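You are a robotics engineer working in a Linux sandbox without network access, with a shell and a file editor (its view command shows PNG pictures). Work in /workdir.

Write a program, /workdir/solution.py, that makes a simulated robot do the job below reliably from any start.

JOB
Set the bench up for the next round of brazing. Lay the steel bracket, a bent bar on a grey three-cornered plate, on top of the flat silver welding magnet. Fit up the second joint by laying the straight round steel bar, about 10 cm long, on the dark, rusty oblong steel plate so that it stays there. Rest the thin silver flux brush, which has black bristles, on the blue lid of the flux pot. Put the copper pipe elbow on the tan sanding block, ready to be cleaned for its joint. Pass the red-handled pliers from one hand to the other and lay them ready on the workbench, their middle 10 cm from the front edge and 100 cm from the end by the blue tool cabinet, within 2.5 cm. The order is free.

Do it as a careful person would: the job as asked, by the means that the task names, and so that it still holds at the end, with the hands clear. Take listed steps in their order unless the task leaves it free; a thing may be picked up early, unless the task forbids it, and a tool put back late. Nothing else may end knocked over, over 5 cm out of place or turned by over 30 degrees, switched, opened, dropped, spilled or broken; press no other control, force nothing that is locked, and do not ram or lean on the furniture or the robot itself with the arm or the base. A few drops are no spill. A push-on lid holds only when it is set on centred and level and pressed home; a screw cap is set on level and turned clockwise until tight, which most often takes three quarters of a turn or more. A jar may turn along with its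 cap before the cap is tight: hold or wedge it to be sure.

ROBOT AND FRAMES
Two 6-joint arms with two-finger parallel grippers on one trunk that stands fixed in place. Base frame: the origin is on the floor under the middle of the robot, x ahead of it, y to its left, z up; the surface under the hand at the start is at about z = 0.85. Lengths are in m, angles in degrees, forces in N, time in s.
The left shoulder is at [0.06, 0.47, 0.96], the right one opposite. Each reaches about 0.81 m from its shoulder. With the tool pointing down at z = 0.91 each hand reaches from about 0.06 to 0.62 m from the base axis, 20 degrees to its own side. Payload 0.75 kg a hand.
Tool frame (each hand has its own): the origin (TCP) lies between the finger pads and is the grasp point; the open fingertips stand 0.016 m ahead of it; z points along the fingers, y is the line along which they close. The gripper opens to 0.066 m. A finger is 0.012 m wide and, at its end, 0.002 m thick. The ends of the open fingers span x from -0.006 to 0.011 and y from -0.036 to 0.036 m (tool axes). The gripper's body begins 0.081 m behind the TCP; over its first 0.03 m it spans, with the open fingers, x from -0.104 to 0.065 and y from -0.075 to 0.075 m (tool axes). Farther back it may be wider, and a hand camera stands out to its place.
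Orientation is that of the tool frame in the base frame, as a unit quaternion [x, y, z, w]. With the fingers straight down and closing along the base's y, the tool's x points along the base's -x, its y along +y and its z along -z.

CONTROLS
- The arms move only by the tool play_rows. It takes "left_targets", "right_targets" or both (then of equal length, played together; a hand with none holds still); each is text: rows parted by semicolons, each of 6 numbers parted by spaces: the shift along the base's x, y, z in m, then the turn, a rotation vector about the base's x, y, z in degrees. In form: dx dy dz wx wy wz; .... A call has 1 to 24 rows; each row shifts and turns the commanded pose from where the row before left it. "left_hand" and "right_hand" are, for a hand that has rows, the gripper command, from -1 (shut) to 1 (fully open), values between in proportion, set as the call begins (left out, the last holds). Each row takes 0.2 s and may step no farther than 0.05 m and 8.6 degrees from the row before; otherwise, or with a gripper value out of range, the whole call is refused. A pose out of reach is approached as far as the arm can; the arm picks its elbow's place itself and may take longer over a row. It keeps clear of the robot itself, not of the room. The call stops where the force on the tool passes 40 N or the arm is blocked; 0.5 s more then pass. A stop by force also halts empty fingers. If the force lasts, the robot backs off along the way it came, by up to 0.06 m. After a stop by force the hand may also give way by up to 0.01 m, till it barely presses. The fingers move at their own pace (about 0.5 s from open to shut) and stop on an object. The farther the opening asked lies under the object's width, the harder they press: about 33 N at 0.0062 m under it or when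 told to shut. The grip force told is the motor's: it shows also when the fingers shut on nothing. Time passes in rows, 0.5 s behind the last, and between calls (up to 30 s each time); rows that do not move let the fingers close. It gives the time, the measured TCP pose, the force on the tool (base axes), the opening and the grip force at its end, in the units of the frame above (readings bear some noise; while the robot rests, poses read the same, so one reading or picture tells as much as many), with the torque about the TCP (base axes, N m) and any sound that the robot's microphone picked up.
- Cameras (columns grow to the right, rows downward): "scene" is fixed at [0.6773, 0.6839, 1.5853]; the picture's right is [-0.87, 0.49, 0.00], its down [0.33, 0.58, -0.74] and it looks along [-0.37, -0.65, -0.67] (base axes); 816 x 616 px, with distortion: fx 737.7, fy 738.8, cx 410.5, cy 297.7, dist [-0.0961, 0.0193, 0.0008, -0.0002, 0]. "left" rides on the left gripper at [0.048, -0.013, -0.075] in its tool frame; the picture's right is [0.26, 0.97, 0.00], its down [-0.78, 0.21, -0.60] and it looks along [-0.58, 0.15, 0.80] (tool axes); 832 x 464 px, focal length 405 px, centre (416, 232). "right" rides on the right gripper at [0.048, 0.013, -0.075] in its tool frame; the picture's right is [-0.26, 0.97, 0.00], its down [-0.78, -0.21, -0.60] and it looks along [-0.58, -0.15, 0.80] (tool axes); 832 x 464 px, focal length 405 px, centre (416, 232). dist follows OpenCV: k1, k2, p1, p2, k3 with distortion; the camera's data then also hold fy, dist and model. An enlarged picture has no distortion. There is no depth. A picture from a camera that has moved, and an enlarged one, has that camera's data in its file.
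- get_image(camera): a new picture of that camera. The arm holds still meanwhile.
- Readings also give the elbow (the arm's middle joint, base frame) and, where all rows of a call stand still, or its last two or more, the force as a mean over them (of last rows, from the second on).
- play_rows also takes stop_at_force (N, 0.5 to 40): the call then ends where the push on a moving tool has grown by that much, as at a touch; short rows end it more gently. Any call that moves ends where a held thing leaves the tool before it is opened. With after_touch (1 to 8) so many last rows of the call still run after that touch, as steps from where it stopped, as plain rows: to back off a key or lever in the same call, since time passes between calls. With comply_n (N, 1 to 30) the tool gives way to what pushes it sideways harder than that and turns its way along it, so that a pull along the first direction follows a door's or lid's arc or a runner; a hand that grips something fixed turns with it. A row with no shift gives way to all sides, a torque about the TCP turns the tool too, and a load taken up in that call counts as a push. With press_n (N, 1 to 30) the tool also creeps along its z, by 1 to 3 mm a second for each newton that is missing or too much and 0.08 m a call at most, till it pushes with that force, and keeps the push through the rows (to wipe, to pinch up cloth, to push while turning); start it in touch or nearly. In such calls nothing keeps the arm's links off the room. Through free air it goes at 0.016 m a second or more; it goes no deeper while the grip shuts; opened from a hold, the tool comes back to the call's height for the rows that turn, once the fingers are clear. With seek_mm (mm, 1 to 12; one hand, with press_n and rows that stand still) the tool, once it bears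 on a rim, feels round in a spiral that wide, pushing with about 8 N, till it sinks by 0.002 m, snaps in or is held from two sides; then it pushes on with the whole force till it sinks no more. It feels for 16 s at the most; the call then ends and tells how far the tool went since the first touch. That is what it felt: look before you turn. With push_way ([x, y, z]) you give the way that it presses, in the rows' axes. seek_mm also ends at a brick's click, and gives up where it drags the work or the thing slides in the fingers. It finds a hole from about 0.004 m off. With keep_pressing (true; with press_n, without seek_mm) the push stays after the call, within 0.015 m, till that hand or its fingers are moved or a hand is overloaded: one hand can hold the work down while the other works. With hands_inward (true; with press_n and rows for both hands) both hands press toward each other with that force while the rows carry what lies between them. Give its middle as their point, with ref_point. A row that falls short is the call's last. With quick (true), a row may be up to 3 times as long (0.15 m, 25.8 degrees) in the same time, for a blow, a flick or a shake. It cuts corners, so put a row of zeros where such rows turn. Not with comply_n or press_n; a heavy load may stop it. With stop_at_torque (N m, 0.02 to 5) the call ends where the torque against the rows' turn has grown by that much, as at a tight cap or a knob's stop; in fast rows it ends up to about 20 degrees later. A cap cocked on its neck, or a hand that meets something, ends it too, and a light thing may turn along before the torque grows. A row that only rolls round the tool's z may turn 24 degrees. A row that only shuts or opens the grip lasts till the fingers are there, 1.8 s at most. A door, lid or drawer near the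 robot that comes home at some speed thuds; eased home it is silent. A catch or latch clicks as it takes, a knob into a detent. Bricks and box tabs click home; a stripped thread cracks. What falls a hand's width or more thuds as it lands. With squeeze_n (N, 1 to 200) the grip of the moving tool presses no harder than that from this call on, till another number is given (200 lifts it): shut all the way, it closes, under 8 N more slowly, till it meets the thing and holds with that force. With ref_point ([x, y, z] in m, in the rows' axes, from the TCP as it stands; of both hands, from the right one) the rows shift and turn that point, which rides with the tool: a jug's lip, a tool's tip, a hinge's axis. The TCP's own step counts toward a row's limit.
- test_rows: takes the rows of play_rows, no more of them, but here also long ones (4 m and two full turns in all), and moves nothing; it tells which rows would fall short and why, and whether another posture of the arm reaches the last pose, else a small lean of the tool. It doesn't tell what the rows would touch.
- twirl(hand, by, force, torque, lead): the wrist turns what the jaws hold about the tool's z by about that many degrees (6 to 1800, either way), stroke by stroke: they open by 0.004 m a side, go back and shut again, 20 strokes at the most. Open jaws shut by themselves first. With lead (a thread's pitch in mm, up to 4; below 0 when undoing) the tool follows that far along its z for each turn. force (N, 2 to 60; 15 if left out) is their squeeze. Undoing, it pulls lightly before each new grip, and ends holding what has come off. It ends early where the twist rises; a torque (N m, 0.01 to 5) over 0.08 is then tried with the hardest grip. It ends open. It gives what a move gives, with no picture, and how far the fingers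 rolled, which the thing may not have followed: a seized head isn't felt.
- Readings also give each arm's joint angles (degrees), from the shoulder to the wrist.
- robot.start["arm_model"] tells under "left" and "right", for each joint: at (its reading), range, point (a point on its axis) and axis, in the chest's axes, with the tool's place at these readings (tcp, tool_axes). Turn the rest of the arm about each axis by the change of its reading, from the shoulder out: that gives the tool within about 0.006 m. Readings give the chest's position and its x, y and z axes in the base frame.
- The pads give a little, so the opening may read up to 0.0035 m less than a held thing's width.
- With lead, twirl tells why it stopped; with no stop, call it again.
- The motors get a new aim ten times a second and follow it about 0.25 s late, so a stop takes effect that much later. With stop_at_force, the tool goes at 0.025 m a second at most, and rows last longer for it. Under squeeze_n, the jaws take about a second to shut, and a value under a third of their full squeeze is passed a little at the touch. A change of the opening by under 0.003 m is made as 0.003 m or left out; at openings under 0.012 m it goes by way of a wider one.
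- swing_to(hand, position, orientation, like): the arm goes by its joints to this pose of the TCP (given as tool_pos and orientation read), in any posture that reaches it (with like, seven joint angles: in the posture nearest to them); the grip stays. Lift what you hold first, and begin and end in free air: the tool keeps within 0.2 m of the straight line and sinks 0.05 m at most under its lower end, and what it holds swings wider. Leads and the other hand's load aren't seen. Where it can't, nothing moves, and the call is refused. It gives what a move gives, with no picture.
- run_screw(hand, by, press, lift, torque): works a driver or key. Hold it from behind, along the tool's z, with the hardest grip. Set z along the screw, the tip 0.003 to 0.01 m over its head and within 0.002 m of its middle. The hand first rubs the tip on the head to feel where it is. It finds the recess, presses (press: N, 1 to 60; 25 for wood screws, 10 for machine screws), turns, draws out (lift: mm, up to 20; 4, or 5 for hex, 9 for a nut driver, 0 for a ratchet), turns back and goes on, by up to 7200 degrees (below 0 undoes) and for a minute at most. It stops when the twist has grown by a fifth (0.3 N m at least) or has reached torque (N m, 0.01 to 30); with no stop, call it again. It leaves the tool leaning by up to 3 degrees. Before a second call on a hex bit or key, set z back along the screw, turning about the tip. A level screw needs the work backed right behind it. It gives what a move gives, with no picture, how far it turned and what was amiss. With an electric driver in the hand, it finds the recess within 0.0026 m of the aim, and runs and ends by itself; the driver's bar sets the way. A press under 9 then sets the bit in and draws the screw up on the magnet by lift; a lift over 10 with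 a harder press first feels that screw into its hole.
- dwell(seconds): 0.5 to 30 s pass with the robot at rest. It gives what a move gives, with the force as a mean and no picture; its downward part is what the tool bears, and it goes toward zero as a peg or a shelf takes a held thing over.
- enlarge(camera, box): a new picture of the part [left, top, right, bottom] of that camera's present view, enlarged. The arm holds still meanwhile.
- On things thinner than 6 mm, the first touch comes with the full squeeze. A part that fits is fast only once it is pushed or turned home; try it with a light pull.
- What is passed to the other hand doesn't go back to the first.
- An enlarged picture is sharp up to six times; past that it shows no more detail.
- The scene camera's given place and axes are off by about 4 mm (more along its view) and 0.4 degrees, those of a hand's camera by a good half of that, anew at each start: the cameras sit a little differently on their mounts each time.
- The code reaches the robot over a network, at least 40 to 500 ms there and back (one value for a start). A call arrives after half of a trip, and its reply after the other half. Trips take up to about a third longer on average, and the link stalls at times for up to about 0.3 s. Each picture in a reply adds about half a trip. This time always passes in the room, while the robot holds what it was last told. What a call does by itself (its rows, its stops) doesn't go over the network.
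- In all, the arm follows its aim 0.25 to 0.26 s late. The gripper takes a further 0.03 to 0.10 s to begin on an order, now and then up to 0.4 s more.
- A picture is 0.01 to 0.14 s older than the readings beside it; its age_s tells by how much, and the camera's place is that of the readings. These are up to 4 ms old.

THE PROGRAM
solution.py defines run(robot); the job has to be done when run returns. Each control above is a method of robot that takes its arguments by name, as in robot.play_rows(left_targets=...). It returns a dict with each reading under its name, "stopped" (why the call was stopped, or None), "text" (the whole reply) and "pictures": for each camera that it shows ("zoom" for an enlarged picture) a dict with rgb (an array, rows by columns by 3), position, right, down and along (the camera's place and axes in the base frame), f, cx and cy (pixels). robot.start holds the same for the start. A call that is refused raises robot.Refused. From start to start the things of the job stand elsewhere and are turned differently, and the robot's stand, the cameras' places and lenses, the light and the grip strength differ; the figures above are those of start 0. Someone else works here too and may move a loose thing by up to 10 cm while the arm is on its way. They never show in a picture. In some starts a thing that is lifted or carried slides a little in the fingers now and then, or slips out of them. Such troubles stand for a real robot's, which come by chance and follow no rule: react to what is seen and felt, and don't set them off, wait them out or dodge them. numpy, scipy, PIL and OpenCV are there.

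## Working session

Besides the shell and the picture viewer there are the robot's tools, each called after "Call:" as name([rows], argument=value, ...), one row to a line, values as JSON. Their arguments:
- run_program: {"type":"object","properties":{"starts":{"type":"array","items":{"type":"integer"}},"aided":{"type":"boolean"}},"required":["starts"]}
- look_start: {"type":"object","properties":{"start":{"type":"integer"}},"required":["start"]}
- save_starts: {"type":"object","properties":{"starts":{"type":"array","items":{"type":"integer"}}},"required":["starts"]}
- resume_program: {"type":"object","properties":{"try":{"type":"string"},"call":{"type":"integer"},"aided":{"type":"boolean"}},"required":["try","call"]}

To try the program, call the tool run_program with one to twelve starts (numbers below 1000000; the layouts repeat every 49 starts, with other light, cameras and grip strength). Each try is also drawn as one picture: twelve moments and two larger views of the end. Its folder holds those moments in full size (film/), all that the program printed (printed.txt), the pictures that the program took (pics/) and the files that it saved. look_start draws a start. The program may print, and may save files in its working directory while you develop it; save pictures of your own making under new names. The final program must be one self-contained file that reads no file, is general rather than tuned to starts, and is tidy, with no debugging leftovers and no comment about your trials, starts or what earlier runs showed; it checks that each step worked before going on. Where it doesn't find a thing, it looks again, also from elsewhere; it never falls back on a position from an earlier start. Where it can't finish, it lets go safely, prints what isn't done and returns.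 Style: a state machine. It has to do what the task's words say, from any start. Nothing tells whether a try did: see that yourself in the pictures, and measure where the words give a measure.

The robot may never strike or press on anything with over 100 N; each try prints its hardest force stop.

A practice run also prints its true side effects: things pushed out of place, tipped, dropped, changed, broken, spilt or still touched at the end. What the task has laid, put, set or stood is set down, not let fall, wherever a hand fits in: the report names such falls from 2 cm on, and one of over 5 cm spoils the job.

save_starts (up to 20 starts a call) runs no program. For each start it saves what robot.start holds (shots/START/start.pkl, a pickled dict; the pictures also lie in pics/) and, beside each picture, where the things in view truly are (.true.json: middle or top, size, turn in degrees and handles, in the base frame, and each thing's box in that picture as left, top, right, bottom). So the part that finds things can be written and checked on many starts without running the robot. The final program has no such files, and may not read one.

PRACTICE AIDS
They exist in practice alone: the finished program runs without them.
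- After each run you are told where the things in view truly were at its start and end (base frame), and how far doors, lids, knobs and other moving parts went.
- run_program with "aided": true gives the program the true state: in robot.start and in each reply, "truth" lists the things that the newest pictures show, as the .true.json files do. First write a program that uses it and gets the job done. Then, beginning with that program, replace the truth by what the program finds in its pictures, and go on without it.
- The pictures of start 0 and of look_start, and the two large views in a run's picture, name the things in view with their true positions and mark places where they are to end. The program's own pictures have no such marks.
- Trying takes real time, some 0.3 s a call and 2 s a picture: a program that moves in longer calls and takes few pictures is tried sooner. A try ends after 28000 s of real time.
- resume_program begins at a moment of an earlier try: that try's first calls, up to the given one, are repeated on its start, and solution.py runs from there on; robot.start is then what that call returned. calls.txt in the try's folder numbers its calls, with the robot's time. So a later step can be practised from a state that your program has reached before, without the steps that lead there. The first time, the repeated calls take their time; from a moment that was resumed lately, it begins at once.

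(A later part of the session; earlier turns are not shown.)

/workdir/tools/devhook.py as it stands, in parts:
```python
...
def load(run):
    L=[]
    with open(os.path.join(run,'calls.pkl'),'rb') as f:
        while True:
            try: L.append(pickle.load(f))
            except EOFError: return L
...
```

Call:
run_program(starts=[33,37,49,52,55,59,61,72,75,88], aided=true)

```text
start 33: the program ran to its end; ended at 364 s after 244 calls; force stops 0; side effects: none; picture: runs/021_start33/film.png
truly, at the start (base frame, m): brazed steel bracket middle [0.257, -0.102, 0.855], turned -6.0 degrees; welding magnet top top [0.44, -0.072, 0.871], turned -120.0 degrees; round steel bar middle [0.356, 0.223, 0.853], turned 18.0 degrees; rusty steel plate middle [0.441, 0.338, 0.851], turned 53.0 degrees; flux brush middle [0.275, 0.064, 0.854], turned 105.0 degrees; flux pot lid middle [0.38, 0.088, 0.893], turned -90.0 degrees; copper elbow middle [0.449, 0.234, 0.862], turned -73.0 degrees; sanding block middle [0.534, 0.063, 0.865], turned 164.0 degrees; pliers middle [0.317, -0.307, 0.858], turned 0.0 degrees; workbench top top [0.6, -0.1, 0.85], turned -90.0 degrees; welding magnet middle [0.444, -0.075, 0.861], turned -90.0 degrees; flux pot middle [0.38, 0.088, 0.873], turned -90.0 degrees; steel strip middle [0.617, 0.278, 0.915], turned -96.0 degrees; short bar offcut middle [0.595, 0.153, 0.853], turned -28.0 degrees; steel strip middle [0.615, 0.373, 0.915], turned -85.0 degrees; fire brick middle [0.64, 0.328, 0.882], turned -86.0 degrees
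truly, at the end (base frame, m): brazed steel bracket middle [0.437, -0.071, 0.876], turned -76.0 degrees; welding magnet top top [0.44, -0.072, 0.871], turned -120.0 degrees; round steel bar middle [0.446, 0.339, 0.856], turned 22.0 degrees; rusty steel plate middle [0.441, 0.338, 0.851], turned 53.0 degrees; flux brush middle [0.38, 0.09, 0.903], turned 106.0 degrees; flux pot lid middle [0.38, 0.088, 0.893], turned -90.0 degrees; copper elbow middle [0.537, 0.062, 0.892], turned -66.0 degrees; sanding block middle [0.535, 0.062, 0.865], turned 164.0 degrees; pliers middle [0.296, -0.207, 0.858], turned -51.0 degrees; workbench top top [0.6, -0.1, 0.85], turned -90.0 degrees; flux pot middle [0.38, 0.088, 0.873], turned -90.0 degrees; welding magnet middle [0.444, -0.075, 0.861], turned -90.0 degrees
pick: the bracket is not where it was
The bench is set up.
goal [ 0.294 -0.206  0.85 ] calls 244

start 37: the program ran to its end; ended at 507 s after 272 calls; force stops 0; side effects: none; picture: runs/021_start37/film.png
truly, at the start (base frame, m): brazed steel bracket middle [0.289, -0.268, 0.855], turned -1.0 degrees; welding magnet top top [0.494, -0.16, 0.871], turned -120.0 degrees; round steel bar middle [0.325, 0.1, 0.853], turned -158.0 degrees; rusty steel plate middle [0.367, 0.297, 0.851], turned 7.0 degrees; flux brush middle [0.234, 0.06, 0.854], turned 84.0 degrees; flux pot lid middle [0.434, 0.0, 0.893], turned -90.0 degrees; copper elbow middle [0.53, 0.141, 0.862], turned -54.0 degrees; sanding block middle [0.549, 0.011, 0.865], turned 165.0 degrees; pliers middle [0.554, -0.354, 0.858], turned 0.0 degrees; workbench top top [0.6, -0.1, 0.85], turned -90.0 degrees; flux pot middle [0.434, 0.0, 0.873], turned -90.0 degrees; welding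 magnet middle [0.498, -0.163, 0.861], turned -90.0 degrees; short bar offcut middle [0.649, 0.065, 0.853], turned -28.0 degrees; steel strip middle [0.671, 0.19, 0.915], turned -96.0 degrees; steel strip middle [0.669, 0.285, 0.915], turned -85.0 degrees; fire brick middle [0.694, 0.24, 0.882], turned -86.0 degrees
truly, at the end (base frame, m): brazed steel bracket middle [0.496, -0.161, 0.876], turned -86.0 degrees; welding magnet top top [0.494, -0.16, 0.871], turned -120.0 degrees; round steel bar middle [0.368, 0.293, 0.856], turned -143.0 degrees; rusty steel plate middle [0.367, 0.297, 0.851], turned 7.0 degrees; flux brush middle [0.436, 0.007, 0.903], turned 75.0 degrees; flux pot lid middle [0.434, 0.001, 0.893], turned -90.0 degrees; copper elbow middle [0.553, 0.012, 0.892], turned -54.0 degrees; sanding block middle [0.55, 0.01, 0.865], turned 165.0 degrees; pliers middle [0.305, -0.203, 0.858], turned 99.0 degrees; workbench top top [0.6, -0.1, 0.85], turned -90.0 degrees; welding magnet middle [0.498, -0.163, 0.861], turned -90.0 degrees; flux pot middle [0.434, 0.001, 0.873], turned -90.0 degrees
truly, parts that move: gas knob turns from 0 (shut) to 180 (open) degrees: 0 at the start, 0 to 0 on the way, 0 at the end
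pick: the flux brush is not where it was
The bench is set up.
goal [ 0.306  -0.1995  0.85  ] calls 272

start 49: the program ran to its end; ended at 564 s after 302 calls; force stops 0; side effects: none; picture: runs/021_start49/film.png
truly, at the start (base frame, m): brazed steel bracket middle [0.373, -0.078, 0.855], turned -91.0 degrees; welding magnet top top [0.49, -0.073, 0.871], turned -120.0 degrees; round steel bar middle [0.275, 0.272, 0.853], turned 108.0 degrees; rusty steel plate middle [0.391, 0.318, 0.851], turned 18.0 degrees; flux brush middle [0.327, 0.124, 0.854], turned -93.0 degrees; flux pot lid middle [0.43, 0.087, 0.893], turned -90.0 degrees; copper elbow middle [0.473, 0.175, 0.862], turned 106.0 degrees; sanding block middle [0.581, 0.072, 0.865], turned -157.0 degrees; pliers middle [0.568, -0.257, 0.858], turned 0.0 degrees; workbench top top [0.65, -0.05, 0.85], turned -90.0 degrees; flux pot middle [0.43, 0.087, 0.873], turned -90.0 degrees; welding magnet middle [0.494, -0.076, 0.861], turned -90.0 degrees
truly, at the end (base frame, m): brazed steel bracket middle [0.484, -0.079, 0.876], turned -85.0 degrees; welding magnet top top [0.49, -0.073, 0.871], turned -120.0 degrees; round steel bar middle [0.392, 0.319, 0.856], turned 158.0 degrees; rusty steel plate middle [0.391, 0.318, 0.851], turned 18.0 degrees; flux brush middle [0.429, 0.079, 0.903], turned -94.0 degrees; flux pot lid middle [0.43, 0.086, 0.893], turned -90.0 degrees; copper elbow middle [0.584, 0.076, 0.893], turned -12.0 degrees; sanding block middle [0.582, 0.071, 0.865], turned -157.0 degrees; pliers middle [0.354, -0.149, 0.858], turned 129.0 degrees; workbench top top [0.65, -0.05, 0.85], turned -90.0 degrees; flux pot middle [0.43, 0.086, 0.873], turned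 -90.0 degrees
truly, parts that move: gas knob turns from 0 (shut) to 180 (open) degrees: 0 at the start, 0 to 0 on the way, 0 at the end
pick: the round bar is not where it was
The bench is set up.
goal [ 0.352  -0.1461  0.85  ] calls 302

start 52: the program ran to its end; ended at 413 s after 233 calls; force stops 0; side effects: none; picture: runs/021_start52/film.png
truly, at the start (base frame, m): brazed steel bracket middle [0.277, -0.261, 0.855], turned 164.0 degrees; welding magnet top top [0.44, -0.251, 0.871], turned -120.0 degrees; round steel bar middle [0.282, 0.172, 0.853], turned -11.0 degrees; rusty steel plate middle [0.344, 0.096, 0.851], turned -106.0 degrees; flux brush middle [0.251, -0.09, 0.854], turned 136.0 degrees; flux pot lid middle [0.38, -0.091, 0.893], turned -90.0 degrees; copper elbow middle [0.528, 0.048, 0.862], turned -93.0 degrees; sanding block middle [0.499, -0.055, 0.865], turned -63.0 degrees; pliers middle [0.293, -0.494, 0.858], turned 0.0 degrees; workbench top top [0.6, -0.15, 0.85], turned -90.0 degrees; flux pot middle [0.38, -0.091, 0.873], turned -90.0 degrees; welding magnet middle [0.444, -0.254, 0.861], turned -90.0 degrees; short bar offcut middle [0.595, -0.026, 0.853], turned -28.0 degrees; steel strip middle [0.617, 0.099, 0.915], turned -96.0 degrees; gas cylinder middle [0.67, -0.55, 0.988], turned 18.0 degrees; steel strip middle [0.615, 0.194, 0.915], turned -85.0 degrees
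truly, at the end (base frame, m): brazed steel bracket middle [0.438, -0.243, 0.876], turned 134.0 degrees; welding magnet top top [0.44, -0.251, 0.871], turned -120.0 degrees; round steel bar middle [0.346, 0.098, 0.856], turned 34.0 degrees; rusty steel plate middle [0.344, 0.096, 0.851], turned -106.0 degrees; flux brush middle [0.377, -0.086, 0.903], turned 139.0 degrees; flux pot lid middle [0.38, -0.09, 0.893], turned -90.0 degrees; copper elbow middle [0.501, -0.056, 0.892], turned -77.0 degrees; sanding block middle [0.5, -0.056, 0.865], turned -63.0 degrees; pliers middle [0.294, -0.259, 0.858], turned -60.0 degrees; workbench top top [0.6, -0.15, 0.85], turned -90.0 degrees; flux pot middle [0.38, -0.09, 0.873], turned -90.0 degrees; welding magnet middle [0.444, -0.254, 0.861], turned -90.0 degrees; work gloves middle [0.366, 0.611, 0.863], turned -10.0 degrees
The bench is set up.
goal [ 0.304  -0.2594  0.85  ] calls 233

start 55: the program ran to its end; ended at 593 s after 298 calls; force stops 0; side effects: welding magnet was pushed out of place; picture: runs/021_start55/film.png
truly, at the start (base frame, m): brazed steel bracket middle [0.347, -0.048, 0.855], turned -37.0 degrees; welding magnet top top [0.62, -0.01, 0.871], turned -120.0 degrees; round steel bar middle [0.375, 0.255, 0.853], turned 164.0 degrees; rusty steel plate middle [0.431, 0.371, 0.851], turned -6.0 degrees; flux brush middle [0.466, 0.18, 0.854], turned -75.0 degrees; flux pot lid middle [0.56, 0.15, 0.893], turned -90.0 degrees; copper elbow middle [0.662, 0.328, 0.862], turned 98.0 degrees; sanding block middle [0.69, 0.15, 0.865], turned 0.0 degrees; pliers middle [0.701, -0.154, 0.858], turned 0.0 degrees; workbench top top [0.65, 0.05, 0.85], turned -90.0 degrees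; flux pot middle [0.56, 0.15, 0.873], turned -90.0 degrees; welding magnet middle [0.624, -0.013, 0.861], turned -90.0 degrees
truly, at the end (base frame, m): brazed steel bracket middle [0.553, 0.08, 0.876], turned -179.0 degrees; welding magnet top top [0.56, 0.07, 0.871], turned -171.0 degrees; round steel bar middle [0.431, 0.372, 0.856], turned 144.0 degrees; rusty steel plate middle [0.431, 0.371, 0.851], turned -6.0 degrees; flux brush middle [0.562, 0.157, 0.903], turned -57.0 degrees; flux pot lid middle [0.564, 0.16, 0.893], turned -86.0 degrees; copper elbow middle [0.687, 0.154, 0.892], turned 61.0 degrees; sanding block middle [0.69, 0.15, 0.865], turned 0.0 degrees; pliers middle [0.359, -0.052, 0.858], turned 82.0 degrees; workbench top top [0.65, 0.05, 0.85], turned -90.0 degrees
truly, parts that move: vice screw bar turns from 0 (shut) to 200 (open) degrees: 0 at the start, 0 to 0 on the way, 0 at the end; vice jaw slides from 0 (shut) to 80 (open) mm: 0 at the start, 0 to 0 on the way, 0 at the end; gas knob turns from 0 (shut) to 180 (open) degrees: 0 at the start, 0 to 0 on the way, 0 at the end
hand_over: the left hand closed to 0 mm, not on the pliers
The bench is set up.
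goal [ 0.343  -0.0637  0.85  ] calls 298

start 59: the program ran to its end; ended at 582 s after 314 calls; force stops 0; side effects: none; picture: runs/021_start59/film.png
truly, at the start (base frame, m): brazed steel bracket middle [0.436, -0.109, 0.855], turned 115.0 degrees; welding magnet top top [0.593, -0.06, 0.871], turned -120.0 degrees; round steel bar middle [0.416, 0.424, 0.853], turned 112.0 degrees; rusty steel plate middle [0.452, 0.235, 0.851], turned -70.0 degrees; flux brush middle [0.373, 0.07, 0.854], turned 156.0 degrees; flux pot lid middle [0.533, 0.1, 0.893], turned -90.0 degrees; copper elbow middle [0.574, 0.201, 0.862], turned -8.0 degrees; sanding block middle [0.663, 0.1, 0.865], turned 0.0 degrees; pliers middle [0.647, -0.252, 0.858], turned 0.0 degrees; workbench top top [0.6, 0.0, 0.85], turned -90.0 degrees; welding magnet middle [0.597, -0.063, 0.861], turned -90.0 degrees; flux pot middle [0.533, 0.1, 0.873], turned -90.0 degrees; steel strip middle [0.77, 0.29, 0.915], turned -96.0 degrees; steel strip middle [0.768, 0.385, 0.915], turned -85.0 degrees; short bar offcut middle [0.748, 0.165, 0.853], turned -28.0 degrees; wire brush middle [0.57, 0.6, 0.87], turned 5.0 degrees
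truly, at the end (base frame, m): brazed steel bracket middle [0.585, -0.057, 0.876], turned -149.0 degrees; welding magnet top top [0.594, -0.059, 0.871], turned -119.0 degrees; round steel bar middle [0.45, 0.23, 0.856], turned 140.0 degrees; rusty steel plate middle [0.452, 0.235, 0.851], turned -70.0 degrees; flux brush middle [0.531, 0.103, 0.903], turned 144.0 degrees; flux pot lid middle [0.533, 0.099, 0.893], turned -90.0 degrees; copper elbow middle [0.67, 0.097, 0.892], turned -38.0 degrees; sanding block middle [0.663, 0.1, 0.865], turned 0.0 degrees; pliers middle [0.305, -0.1, 0.858], turned 80.0 degrees; workbench top top [0.6, 0.0, 0.85], turned -90.0 degrees
truly, parts that move: gas knob turns from 0 (shut) to 180 (open) degrees: 0 at the start, 0 to 0 on the way, 0 at the end
hand_over: the pliers has shifted in the right hand
set_down: the right arm stopped: stopped in row 1 (right hand): the held thing left the tool; the commanded pose is now the measured one
The bench is set up.
goal [ 0.307  -0.0906  0.85  ] calls 314

start 61: the program ran to its end; ended at 682 s after 359 calls; force stops 0; side effects: none; picture: runs/021_start61/film.png
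truly, at the start (base frame, m): brazed steel bracket middle [0.389, -0.281, 0.855], turned 143.0 degrees; welding magnet top top [0.557, -0.21, 0.871], turned -120.0 degrees; round steel bar middle [0.365, 0.088, 0.853], turned -167.0 degrees; rusty steel plate middle [0.464, 0.153, 0.851], turned 11.0 degrees; flux brush middle [0.39, -0.027, 0.854], turned -114.0 degrees; flux pot lid middle [0.497, -0.05, 0.893], turned -90.0 degrees; copper elbow middle [0.645, 0.138, 0.862], turned -69.0 degrees; sanding block middle [0.627, -0.05, 0.865], turned 0.0 degrees; pliers middle [0.653, -0.339, 0.858], turned 0.0 degrees; workbench top top [0.6, -0.15, 0.85], turned -90.0 degrees; flux pot middle [0.497, -0.05, 0.873], turned -90.0 degrees; welding magnet middle [0.561, -0.213, 0.861], turned -90.0 degrees
truly, at the end (base frame, m): brazed steel bracket middle [0.559, -0.201, 0.876], turned 144.0 degrees; welding magnet top top [0.557, -0.21, 0.871], turned -120.0 degrees; round steel bar middle [0.469, 0.154, 0.856], turned -139.0 degrees; rusty steel plate middle [0.464, 0.153, 0.851], turned 11.0 degrees; flux brush middle [0.491, -0.053, 0.903], turned -117.0 degrees; flux pot lid middle [0.498, -0.049, 0.893], turned -90.0 degrees; copper elbow middle [0.627, -0.057, 0.892], turned 149.0 degrees; sanding block middle [0.627, -0.05, 0.865], turned 0.0 degrees; pliers middle [0.302, -0.253, 0.858], turned -60.0 degrees; workbench top top [0.6, -0.15, 0.85], turned -90.0 degrees
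truly, parts that move: gas knob turns from 0 (shut) to 180 (open) degrees: 0 at the start, 0 to 0 on the way, 0 at the end
pick: the left arm stopped: stopped in row 8 (left hand): the held thing left the tool; the commanded pose is now the measured one
The bench is set up.
goal [ 0.298  -0.2508  0.85  ] calls 359

start 72: the program ran to its end; ended at 620 s after 309 calls; force stops 0; side effects: none; picture: runs/021_start72/film.png
truly, at the start (base frame, m): brazed steel bracket middle [0.415, -0.092, 0.855], turned -4.0 degrees; welding magnet top top [0.544, -0.06, 0.871], turned -120.0 degrees; round steel bar middle [0.315, 0.345, 0.853], turned -137.0 degrees; rusty steel plate middle [0.477, 0.259, 0.851], turned -72.0 degrees; flux brush middle [0.43, 0.161, 0.854], turned 172.0 degrees; flux pot lid middle [0.484, 0.1, 0.893], turned -90.0 degrees; copper elbow middle [0.591, 0.36, 0.862], turned -17.0 degrees; sanding block middle [0.614, 0.1, 0.865], turned 0.0 degrees; pliers middle [0.452, -0.216, 0.858], turned 0.0 degrees; workbench top top [0.6, 0.0, 0.85], turned -90.0 degrees; welding magnet middle [0.548, -0.063, 0.861], turned -90.0 degrees; flux pot middle [0.484, 0.1, 0.873], turned -90.0 degrees; steel strip middle [0.721, 0.29, 0.915], turned -96.0 degrees; steel strip middle [0.719, 0.385, 0.915], turned -85.0 degrees; short bar offcut middle [0.699, 0.165, 0.853], turned -28.0 degrees; fire brick middle [0.744, 0.34, 0.882], turned -86.0 degrees
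truly, at the end (base frame, m): brazed steel bracket middle [0.528, -0.065, 0.876], turned -105.0 degrees; welding magnet top top [0.544, -0.06, 0.871], turned -120.0 degrees; round steel bar middle [0.476, 0.256, 0.856], turned -112.0 degrees; rusty steel plate middle [0.477, 0.259, 0.851], turned -72.0 degrees; flux brush middle [0.482, 0.102, 0.903], turned 146.0 degrees; flux pot lid middle [0.485, 0.099, 0.893], turned -90.0 degrees; copper elbow middle [0.611, 0.105, 0.892], turned -31.0 degrees; sanding block middle [0.614, 0.1, 0.865], turned 0.0 degrees; pliers middle [0.304, -0.102, 0.858], turned 90.0 degrees; workbench top top [0.6, 0.0, 0.85], turned -90.0 degrees; flux pot middle [0.485, 0.099, 0.873], turned -90.0 degrees
truly, parts that move: gas knob turns from 0 (shut) to 180 (open) degrees: 0 at the start, 0 to 0 on the way, 0 at the end
deliver: the left arm stopped: stopped in row 3 (left hand): the held thing left the tool; the commanded pose is now the measured one
The bench is set up.
goal [ 0.297  -0.0993  0.85  ] calls 309

start 75: the program ran to its end; ended at 386 s after 242 calls; force stops 0; side effects: none; picture: runs/021_start75/film.png
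truly, at the start (base frame, m): brazed steel bracket middle [0.308, -0.273, 0.855], turned -22.0 degrees; welding magnet top top [0.491, -0.16, 0.871], turned -120.0 degrees; round steel bar middle [0.291, 0.281, 0.853], turned -87.0 degrees; rusty steel plate middle [0.337, 0.134, 0.851], turned -17.0 degrees; flux brush middle [0.277, 0.03, 0.854], turned 23.0 degrees; flux pot lid middle [0.431, 0.0, 0.893], turned -90.0 degrees; copper elbow middle [0.487, 0.212, 0.862], turned -62.0 degrees; sanding block middle [0.547, -0.007, 0.865], turned -50.0 degrees; pliers middle [0.552, -0.384, 0.858], turned 0.0 degrees; workbench top top [0.6, -0.1, 0.85], turned -90.0 degrees; flux pot middle [0.431, 0.0, 0.873], turned -90.0 degrees; welding magnet middle [0.495, -0.163, 0.861], turned -90.0 degrees; short bar offcut middle [0.646, 0.065, 0.853], turned -28.0 degrees; steel strip middle [0.668, 0.19, 0.915], turned -96.0 degrees; steel strip middle [0.666, 0.285, 0.915], turned -85.0 degrees; fire brick middle [0.691, 0.24, 0.882], turned -86.0 degrees
truly, at the end (base frame, m): brazed steel bracket middle [0.49, -0.165, 0.876], turned -75.0 degrees; welding magnet top top [0.491, -0.16, 0.871], turned -120.0 degrees; round steel bar middle [0.338, 0.134, 0.856], turned -58.0 degrees; rusty steel plate middle [0.337, 0.134, 0.851], turned -17.0 degrees; flux brush middle [0.436, 0.001, 0.903], turned 39.0 degrees; flux pot lid middle [0.432, 0.001, 0.893], turned -90.0 degrees; copper elbow middle [0.553, -0.008, 0.892], turned -71.0 degrees; sanding block middle [0.547, -0.007, 0.865], turned -50.0 degrees; pliers middle [0.304, -0.204, 0.858], turned 88.0 degrees; workbench top top [0.6, -0.1, 0.85], turned -90.0 degrees; welding magnet middle [0.495, -0.163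, 0.861], turned -90.0 degrees; flux pot middle [0.432, 0.001, 0.873], turned -90.0 degrees
truly, parts that move: gas knob turns from 0 (shut) to 180 (open) degrees: 0 at the start, 0 to 0 on the way, 0 at the end; igniter button slides from 0 (shut) to 6 (open) mm: -0 at the start, -0 to -0 on the way, -0 at the end
The bench is set up.
goal [ 0.294  -0.1929  0.85  ] calls 242

start 88: the program ran to its end; ended at 558 s after 286 calls; force stops 0; side effects: none; picture: runs/021_start88/film.png
truly, at the start (base frame, m): brazed steel bracket middle [0.438, -0.048, 0.855], turned 89.0 degrees; welding magnet top top [0.626, -0.06, 0.871], turned -120.0 degrees; round steel bar middle [0.459, 0.31, 0.853], turned -127.0 degrees; rusty steel plate middle [0.541, 0.195, 0.851], turned 8.0 degrees; flux brush middle [0.334, 0.107, 0.854], turned 118.0 degrees; flux pot lid middle [0.566, 0.1, 0.893], turned -90.0 degrees; copper elbow middle [0.575, 0.291, 0.862], turned 47.0 degrees; sanding block middle [0.696, 0.1, 0.865], turned 0.0 degrees; pliers middle [0.495, -0.173, 0.858], turned 0.0 degrees; workbench top top [0.6, 0.0, 0.85], turned -90.0 degrees; flux pot middle [0.566, 0.1, 0.873], turned -90.0 degrees; welding magnet middle [0.63, -0.063, 0.861], turned -90.0 degrees
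truly, at the end (base frame, m): brazed steel bracket middle [0.607, -0.058, 0.876], turned -125.0 degrees; welding magnet top top [0.626, -0.06, 0.871], turned -120.0 degrees; round steel bar middle [0.54, 0.196, 0.856], turned -141.0 degrees; rusty steel plate middle [0.541, 0.195, 0.851], turned 8.0 degrees; flux brush middle [0.562, 0.102, 0.903], turned 153.0 degrees; flux pot lid middle [0.567, 0.099, 0.893], turned -90.0 degrees; copper elbow middle [0.7, 0.1, 0.893], turned 58.0 degrees; sanding block middle [0.696, 0.1, 0.865], turned 0.0 degrees; pliers middle [0.304, -0.106, 0.858], turned 78.0 degrees; workbench top top [0.6, 0.0, 0.85], turned -90.0 degrees
truly, parts that move: gas knob turns from 0 (shut) to 180 (open) degrees: 0 at the start, 0 to 0 on the way, 0 at the end
The bench is set up.
goal [ 0.308  -0.1099  0.85  ] calls 286
```

```bash
cd /workdir; grep -v "reg doubt\|learn\|again\|search" runs/021_start55/log.txt | cut -c1-200 | sed -n '/plan pliers/,$p' | head -120; cat > tools/moves.py <<'E'
"""moves.py run: when things truly moved"""
import sys,pickle; import numpy as np
last={}
with open(sys.argv[1]+'/calls.pkl','rb') as f:
    i=-1
    while True:
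        try: n,k,r=pickle.load(f); i+=1
        except EOFError: break
        if isinstance(r,str): continue
        for t in r.get('truth') or []:
            c=t.get('centre') or t.get('top')
            if c is None or (len(sys.argv)>2 and not any(a in t['name'] for a in sys.argv[2:])): continue
            v=np.r_[c,t.get('yaw',0)/1000]
            if t['name'] in last and np.abs(v-last[t['name']]).max()>.0025: print(i,n,t['name'],c,t.get('yaw'))
            if t['name'] not in last or np.abs(v-last[t['name']]).max()>.0025: last[t['name']]=v
E
python3 tools/moves.py runs/021_start55 magnet pot | head -40
```

```text
113| plan pliers None
113| plan flux brush 0.9 l g0 t24 l0 o26 > None (557.0 139.1 49.0 y-61)
113| == approach t=230 cpu=126
116|  follow flux brush moved 3.2 (462.4 167.6 0.0 y-75)
116| == pick t=254 cpu=128
119|  follow flux brush moved 2.6 (462.0 169.4 0.0 y-76)
126|  touch l off 0.6 1.1 0.1 / -0.2 -0.0 0.2 F [-3.0, 2.1, 12.2] calls 7
128|  grip l 0 -> 5.7 33.2
129| == deliver t=272 cpu=128
133|  follow flux pot moved 0.3 (556.0 140.8 0.0 y-1)
133| == set_down t=276 cpu=129
141|  touch l off -2.5 -1.2 1.0 / -0.2 0.1 -0.2 F [3.6, -3.0, 10.2] calls 8
144| == inspect t=292 cpu=129
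149|  follow flux pot moved 1.5 (557.2 140.2 0.0 y-1)
149|  follow flux brush moved 4.1 (555.4 136.1 49.0 y-61)
149| == survey t=299 cpu=131
150| == choose t=299 cpu=132
150| plan bracket 10.6 r g0 t49 l0 o24 > None (596.1 -23.6 21.0 y-130)
150| plan pliers None
150| == approach t=299 cpu=148
153|  follow bracket moved 1.7 (339.3 -59.7 0.0 y-38)
153| == pick t=323 cpu=149
156|  follow bracket moved 14.2 (341.9 -63.8 0.0 y-31)
156| == choose t=328 cpu=149
156| plan bracket 10.6 r g0 t49 l0 o24 > None (596.1 -23.6 21.0 y-130)
156| plan pliers None
156| == approach t=328 cpu=164
159|  follow bracket moved 13.6 (339.3 -59.9 0.0 y-37)
159| == choose t=348 cpu=165
159| plan bracket 10.5 r g0 t49 l0 o24 > None (596.1 -23.6 21.0 y-130)
159| plan pliers None
159| == approach t=348 cpu=181
162|  follow bracket moved 0.2 (339.1 -59.9 0.0 y-37)
162| == pick t=367 cpu=182
165|  follow bracket moved 3.9 (341.8 -60.9 0.0 y-38)
171|  touch r off 1.7 1.3 0.7 / 0.5 0.1 -0.6 F [-14.5, -14.2, 6.2] calls 6
173|  grip r 0 -> 5.3 32.8
174| == deliver t=386 cpu=182
179|  follow welding magnet moved 3.6 (621.0 -21.9 0.0 y-89)
179| == set_down t=394 cpu=183
186|  touch r off 0.7 1.1 1.2 / 0.8 -0.3 -0.1 F [8.7, 6.7, 6.9] calls 7
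189| == inspect t=410 cpu=183
194|  follow welding magnet moved 3.1 (619.5 -24.4 0.0 y-90)
194|  follow bracket moved 10.8 (602.5 -19.5 21.0 y-126)
194| == survey t=418 cpu=186
195| == choose t=418 cpu=186
195| plan pliers 6.4 r g2 t42 l0 o66 > l g3 t-24 l0 o66 (339.1 -63.0 0.0 y80)
195| == approach t=418 cpu=190
199|  follow pliers moved 4.2 (696.7 -159.5 0.0 y-0)
199| == pick t=430 cpu=190
202|  follow pliers moved 0.8 (696.7 -159.2 0.0 y-0)
206|  touch r off 1.5 2.3 6.3 / 0.5 -0.3 0.1 F [-18.2, -12.0, 2.2] calls 4
208|  grip r 0 -> 54.1 33.5
209| == hand_over t=445 cpu=191
219|  inhand pliers c0.49 s0.79 -28.3 0.0 -13.7 / -0.0 15.7 0.0
222|  grip l 0 -> 0.0 25.3
222| !! MISHAP the left hand closed to 0 mm, not on the pliers
222| == recover t=468 cpu=192
223|  grip r 0 -> 54.1 32.7
234|  touch r off 2.7 0.3 9.2 / 0.6 -0.9 -0.1 F [-6.1, -1.9, 9.7] calls 5
237| == survey t=498 cpu=193
251| == choose t=503 cpu=201
251| plan pliers 6.2 r g2 t42 l0 o66 > l g3 t-24 l0 o66 (339.1 -63.0 0.0 y80)
251| == approach t=503 cpu=205
254|  follow pliers moved 8.2 (696.9 -161.4 0.0 y-4)
254| == pick t=524 cpu=206
257|  follow pliers moved 1.6 (698.4 -161.7 0.0 y-4)
261|  touch r off -0.5 -1.2 3.2 / -0.0 0.3 -0.2 F [-3.5, -2.2, 5.4] calls 4
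263|  grip r 0 -> 54.2 33.2
264| == hand_over t=538 cpu=206
274|  inhand pliers c0.67 s0.81 -4.2 -0.0 -3.2 / -0.0 3.7 0.0
277|  grip l 0 -> 48.9 33.0
280| == deliver t=569 cpu=208
283| == set_down t=571 cpu=208
289|  touch l off 2.2 -0.8 3.3 / -0.0 0.3 0.1 F [3.1, -4.7, 7.8] calls 6
292| == inspect t=583 cpu=208
297|  follow pliers moved 8.2 (344.2 -61.1 0.0 y82)
297| == survey t=591 cpu=210
298| == choose t=591 cpu=210
298| == finish t=591 cpu=210
211 play_rows welding magnet top [0.558, 0.069, 0.871] -172.0
211 play_rows flux pot lid [0.563, 0.159, 0.893] -87.0
211 play_rows welding magnet [0.558, 0.064, 0.861] -142.0
211 play_rows flux pot [0.563, 0.159, 0.873] -87.0
```

View /workdir/runs/021_start55/film.png

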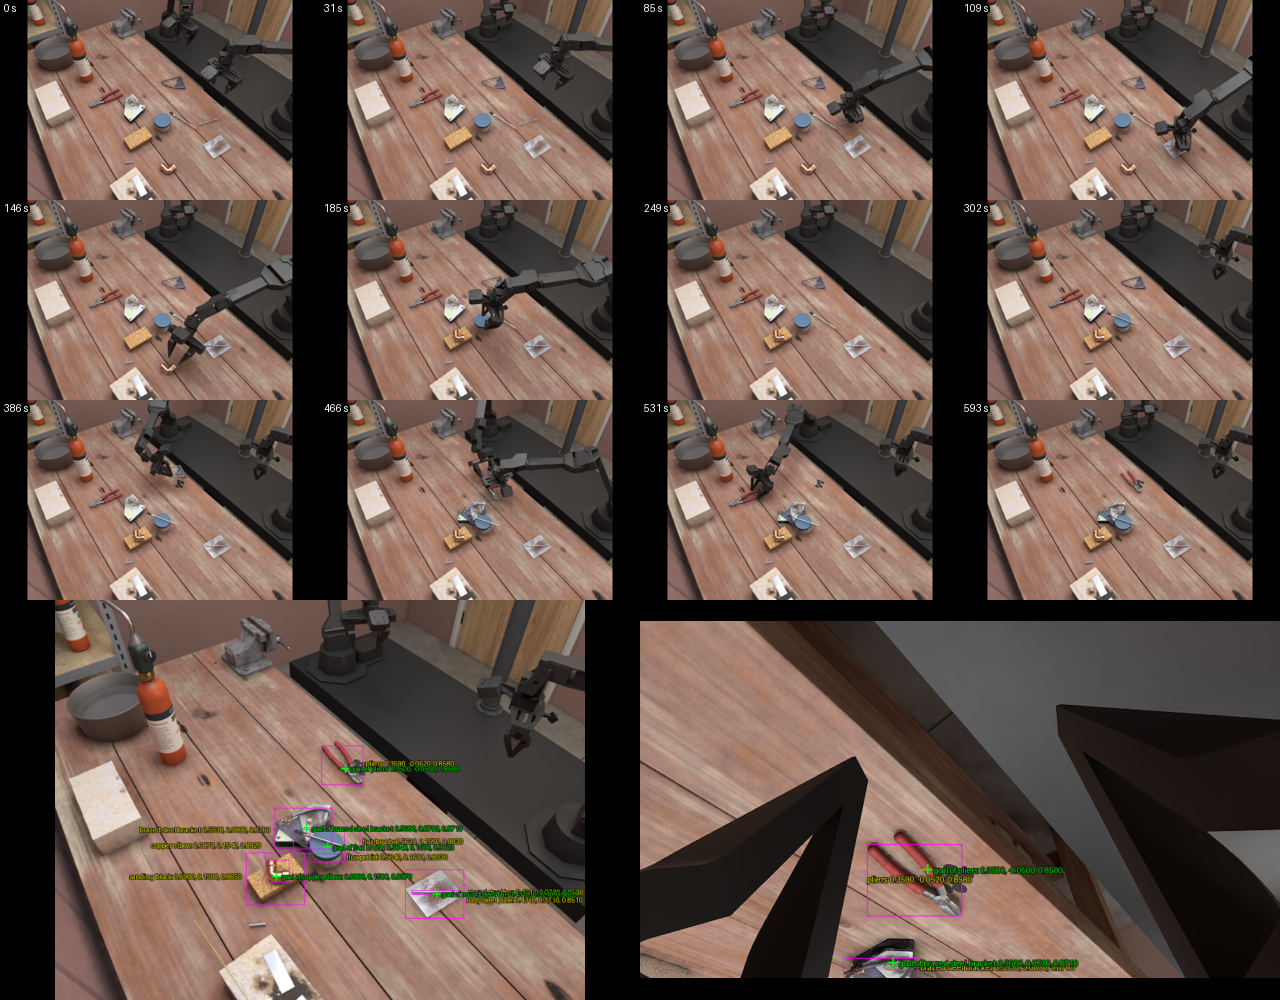

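```bash
cd /workdir; python3 tools/calls.py runs/021_start55 203 216; python3 tools/moves.py runs/021_start55 pliers bracket | sed -n '/^20[0-9] /,/^23[0-9] /p'; python3 - <<'E'
import sys; sys.path.insert(0,'tools')
from devhook import load
L=load('runs/021_start55')
for i in range(206,216):
    n,k,r=L[i]; print(i,n,r.get('right_tool_pos'),r.get('right_orientation'),r.get('right_moment'),[ (t.get('centre'),t.get('yaw'),t.get('size')) for t in r.get('truth') or [] if t['name']=='pliers'], r.get('text','').split('\n')[-1][:80])
print(L[210][1]); print(L[211][1])
E
ls runs/021_start55/fit | grep "^219"
```

```text
203 r n5 ask -4 -2 -21 got -1.8 -0.5 -15.2 z37.5 lag 1 4 4 ql 0.2 -0.1 -0.5 -0.1 -0.2 0.3 F 3 2 6 sp 0.554/0.555 w66.0 
204 r n3 ask 3 -3 -9 got -0.1 1.5 -10.4 z27.1 lag 4 -1 6 ql -0.2 -0.1 -0.5 -0.1 -0.2 -0.0 F -2 -0 5 sp 0.554/0.555 w66.0 
205 r n1 ask 0 0 -4 got -0.1 0.3 -2.3 z24.8 lag 4 -1 4 ql -0.3 0.1 -0.8 0.1 0.0 -0.1 F 3 2 6 sp 0.553/0.554 w66.0 
206 r n2 ask 3 2 5 got 2.5 1.3 0.8 z25.6 lag 5 0 8 ql -0.2 -0.1 -0.8 -0.5 -0.2 0.5 F -18 -12 2 sp 0.555/0.556 w66.0 
207 r n1 ask -1 3 20 got -0.2 1.2 1.3 z26.9 lag 4 2 27 ql -0.0 -2.0 -0.4 -0.4 -0.1 0.3 F -4 -4 -5 sp 0.556/0.556 w66.0 
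208 r n3 ask 0 0 0 got 0.4 -0.5 0.6 z27.5 lag 4 2 27 ql 0.0 -2.0 -0.3 -0.5 -0.2 0.3 F -1 -3 0 sp 0.556/0.556 w54.1 
209 r n7 ask 1 -4 42 got -0.5 -3.8 19.7 z47.2 lag 5 2 49 ql -0.1 -3.7 -0.8 -0.2 0.1 -0.0 F 2 1 -11 sp 0.559/0.561 w54.1 
210 r n3 ask -3 -3 39 got -2.9 -2.3 39.2 z86.4 lag 5 2 48 ql -0.1 -3.0 -1.9 -0.1 0.4 -0.3 F 2 2 -11 sp 0.563/0.566 w54.2 
211 r n16 ask -263 91 -22 got -256.5 87.9 0.6 z87.0 lag -2 5 25 ql 0.6 -2.5 -0.3 0.0 -0.3 0.4 F 13 12 -8 sp 0.423/0.424 w54.1 
212 r n4 ask 1 -1 -42 got -0.3 0.9 -18.5 z68.5 lag -0 3 2 ql 0.3 -0.0 -0.1 0.5 -0.6 -0.2 F 3 0 6 sp 0.416/0.417 w54.1 
213 r n2 ask -0 -4 -5 got -2.3 -2.4 -5.4 z63.1 lag 2 2 2 ql -0.1 0.1 -0.3 0.7 -0.0 -0.5 F -2 -1 2 sp 0.415/0.416 w54.1 
214 l n3 ask 0 0 0 got 0.0 0.0 0.0 z196.3 lag 1 -2 2 ql 0.1 -0.0 -0.4 -0.1 -0.1 0.4 F 1 -1 0 sp 0.354/0.356 w65.7 
215 l n21 ask 268 -251 -52 got 268.5 -248.2 -57.5 z138.8 lag 1 -5 7 ql -0.3 -0.1 -0.9 -0.1 -0.3 -0.4 F -13 15 -4 sp 0.547/0.549 w65.7 
216 l n2 ask -6 1 -31 got -3.2 -1.8 -25.4 z113.4 lag -2 -2 2 ql -0.1 -0.5 0.7 -0.6 -0.9 0.4 F 2 -2 6 sp 0.539/0.537 w65.7 
209 play_rows pliers [0.7, -0.156, 0.869] -2.0
210 play_rows pliers [0.692, -0.159, 0.893] -3.0
211 play_rows brazed steel bracket [0.552, 0.079, 0.876] -179.0
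211 play_rows pliers [0.402, -0.012, 0.894] 76.0
212 play_rows pliers [0.402, -0.008, 0.882] 76.0
213 play_rows pliers [0.399, -0.01, 0.879] 76.0
221 play_rows pliers [0.399, -0.011, 0.876] 76.0
227 play_rows pliers [0.401, -0.014, 0.891] 76.0
228 play_rows pliers [0.689, -0.152, 0.895] -4.0
229 play_rows pliers [0.697, -0.156, 0.873] -4.0
230 play_rows pliers [0.697, -0.158, 0.862] -3.0
206 play_rows [0.6436, -0.1409, 0.8756] [0.025, 0.93, 0.028, 0.366] [-0.04, -0.06, 0.05] [([0.701, -0.154, 0.858], 0.0, [0.173, 0.04, 0.016])] chest axes: [[1.0, 0.0, 0.0], [0.0, 1.0, 0.0], [0.0, 0.0, 1.0]]
207 play_rows [0.6434, -0.1397, 0.8769] [0.026, 0.931, 0.03, 0.364] [0.23, -0.29, 0.26] [([0.701, -0.154, 0.858], 0.0, [0.173, 0.04, 0.016])] chest axes: [[1.0, 0.0, 0.0], [0.0, 1.0, 0.0], [0.0, 0.0, 1.0]]
208 play_rows [0.6438, -0.1402, 0.8775] [0.027, 0.931, 0.03, 0.364] [0.22, -0.27, 0.27] [([0.701, -0.152, 0.858], -2.0, [0.173, 0.04, 0.016])] chest axes: [[1.0, 0.0, 0.0], [0.0, 1.0, 0.0], [0.0, 0.0, 1.0]]
209 play_rows [0.6433, -0.144, 0.8972] [0.026, 0.933, 0.022, 0.359] [0.22, -0.28, 0.24] [([0.7, -0.156, 0.869], -2.0, [0.173, 0.04, 0.016])] chest axes: [[1.0, 0.0, 0.0], [0.0, 1.0, 0.0], [0.0, 0.0, 1.0]]
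210 play_rows [0.6404, -0.1463, 0.9364] [0.026, 0.933, 0.022, 0.359] [0.22, -0.27, 0.23] [([0.692, -0.159, 0.893], -3.0, [0.173, 0.04, 0.016])] chest axes: [[1.0, 0.0, 0.0], [0.0, 1.0, 0.0], [0.0, 0.0, 1.0]]
211 play_rows [0.3839, -0.0584, 0.937] [-0.577, 0.728, 0.236, 0.284] [-0.04, -0.36, -0.23] [([0.402, -0.012, 0.894], 76.0, [0.173, 0.04, 0.016])] chest axes: [[1.0, 0.0, 0.0], [0.0, 1.0, 0.0], [0.0, 0.0, 1.0]]
212 play_rows [0.3836, -0.0575, 0.9185] [-0.573, 0.731, 0.231, 0.29] [-0.1, 0.28, 0.37] [([0.402, -0.008, 0.882], 76.0, [0.173, 0.04, 0.016])] chest axes: [[1.0, 0.0, 0.0], [0.0, 1.0, 0.0], [0.0, 0.0, 1.0]]
213 play_rows [0.3813, -0.0599, 0.9131] [-0.573, 0.733, 0.233, 0.282] [0.18, -0.34, -0.36] [([0.399, -0.01, 0.879], 76.0, [0.173, 0.04, 0.016])] chest axes: [[1.0, 0.0, 0.0], [0.0, 1.0, 0.0], [0.0, 0.0, 1.0]]
214 play_rows [0.3812, -0.0602, 0.9119] [-0.573, 0.734, 0.233, 0.28] [0.14, -0.31, -0.32] [([0.399, -0.01, 0.878], 76.0, [0.173, 0.04, 0.016])] chest axes: [[1.0, 0.0, 0.0], [0.0, 1.0, 0.0], [0.0, 0.0, 1.0]]
215 play_rows [0.381, -0.0608, 0.9105] [-0.573, 0.735, 0.233, 0.279] [0.11, -0.21, -0.25] [([0.399, -0.011, 0.877], 76.0, [0.173, 0.04, 0.016])] chest axes: [[1.0, 0.0, 0.0], [0.0, 1.0, 0.0], [0.0, 0.0, 1.0]]
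{'right_targets': '-0.00064 -0.00050 0.00772 -0.00757 -0.01941 0.00302;-0.00161 -0.00126 0.01930 -0.01863 -0.04878 0.00693;-0.00097 -0.00076 0.01158 -0.01093 -0.02945 0.00373'}
{'right_targets': '-0.00325 0.00348 -0.00617 -0.22792 0.36503 0.67058;-0.00729 0.00259 -0.00065 -0.20194 -0.08764 2.22893;-0.01827 0.00643 -0.00155 -0.49168 -0.23854 5.56865;-0.01830 0.00638 -0.00145 -0.47196 -0.26503 5.56324;-0.01832 0.00633 -0.00135 -0.45183 -0.29023 5.55674;-0.01832 0.00629 -0.00126 -0.43218 -0.31355 5.54840;-0.01831 0.00624 -0.00118 -0.41433 -0.33341 5.53808;-0.01830 0.00619 -0.00112 -0.39941 -0.34716 5.52732;-0.01830 0.00614 -0.00109 -0.38669 -0.35228 5.52022;-0.01833 0.00612 -0.00107 -0.37203 -0.34926 5.52177;-0.02014 0.00574 -0.00248 -0.63504 0.20165 5.77359;-0.01859 0.00633 -0.00082 -0.21602 -0.32256 5.62427;-0.01859 0.00630 -0.00073 -0.18545 -0.33167 5.61977;-0.01859 0.00627 -0.00065 -0.15651 -0.33840 5.61398;-0.01858 0.00624 -0.00058 -0.12877 -0.34217 5.60837;-0.01115 0.00373 -0.00031 -0.06425 -0.20579 3.36271'}
219_038_pliers.jpg
219_039_pliers.jpg
219_040_pliers.jpg
```

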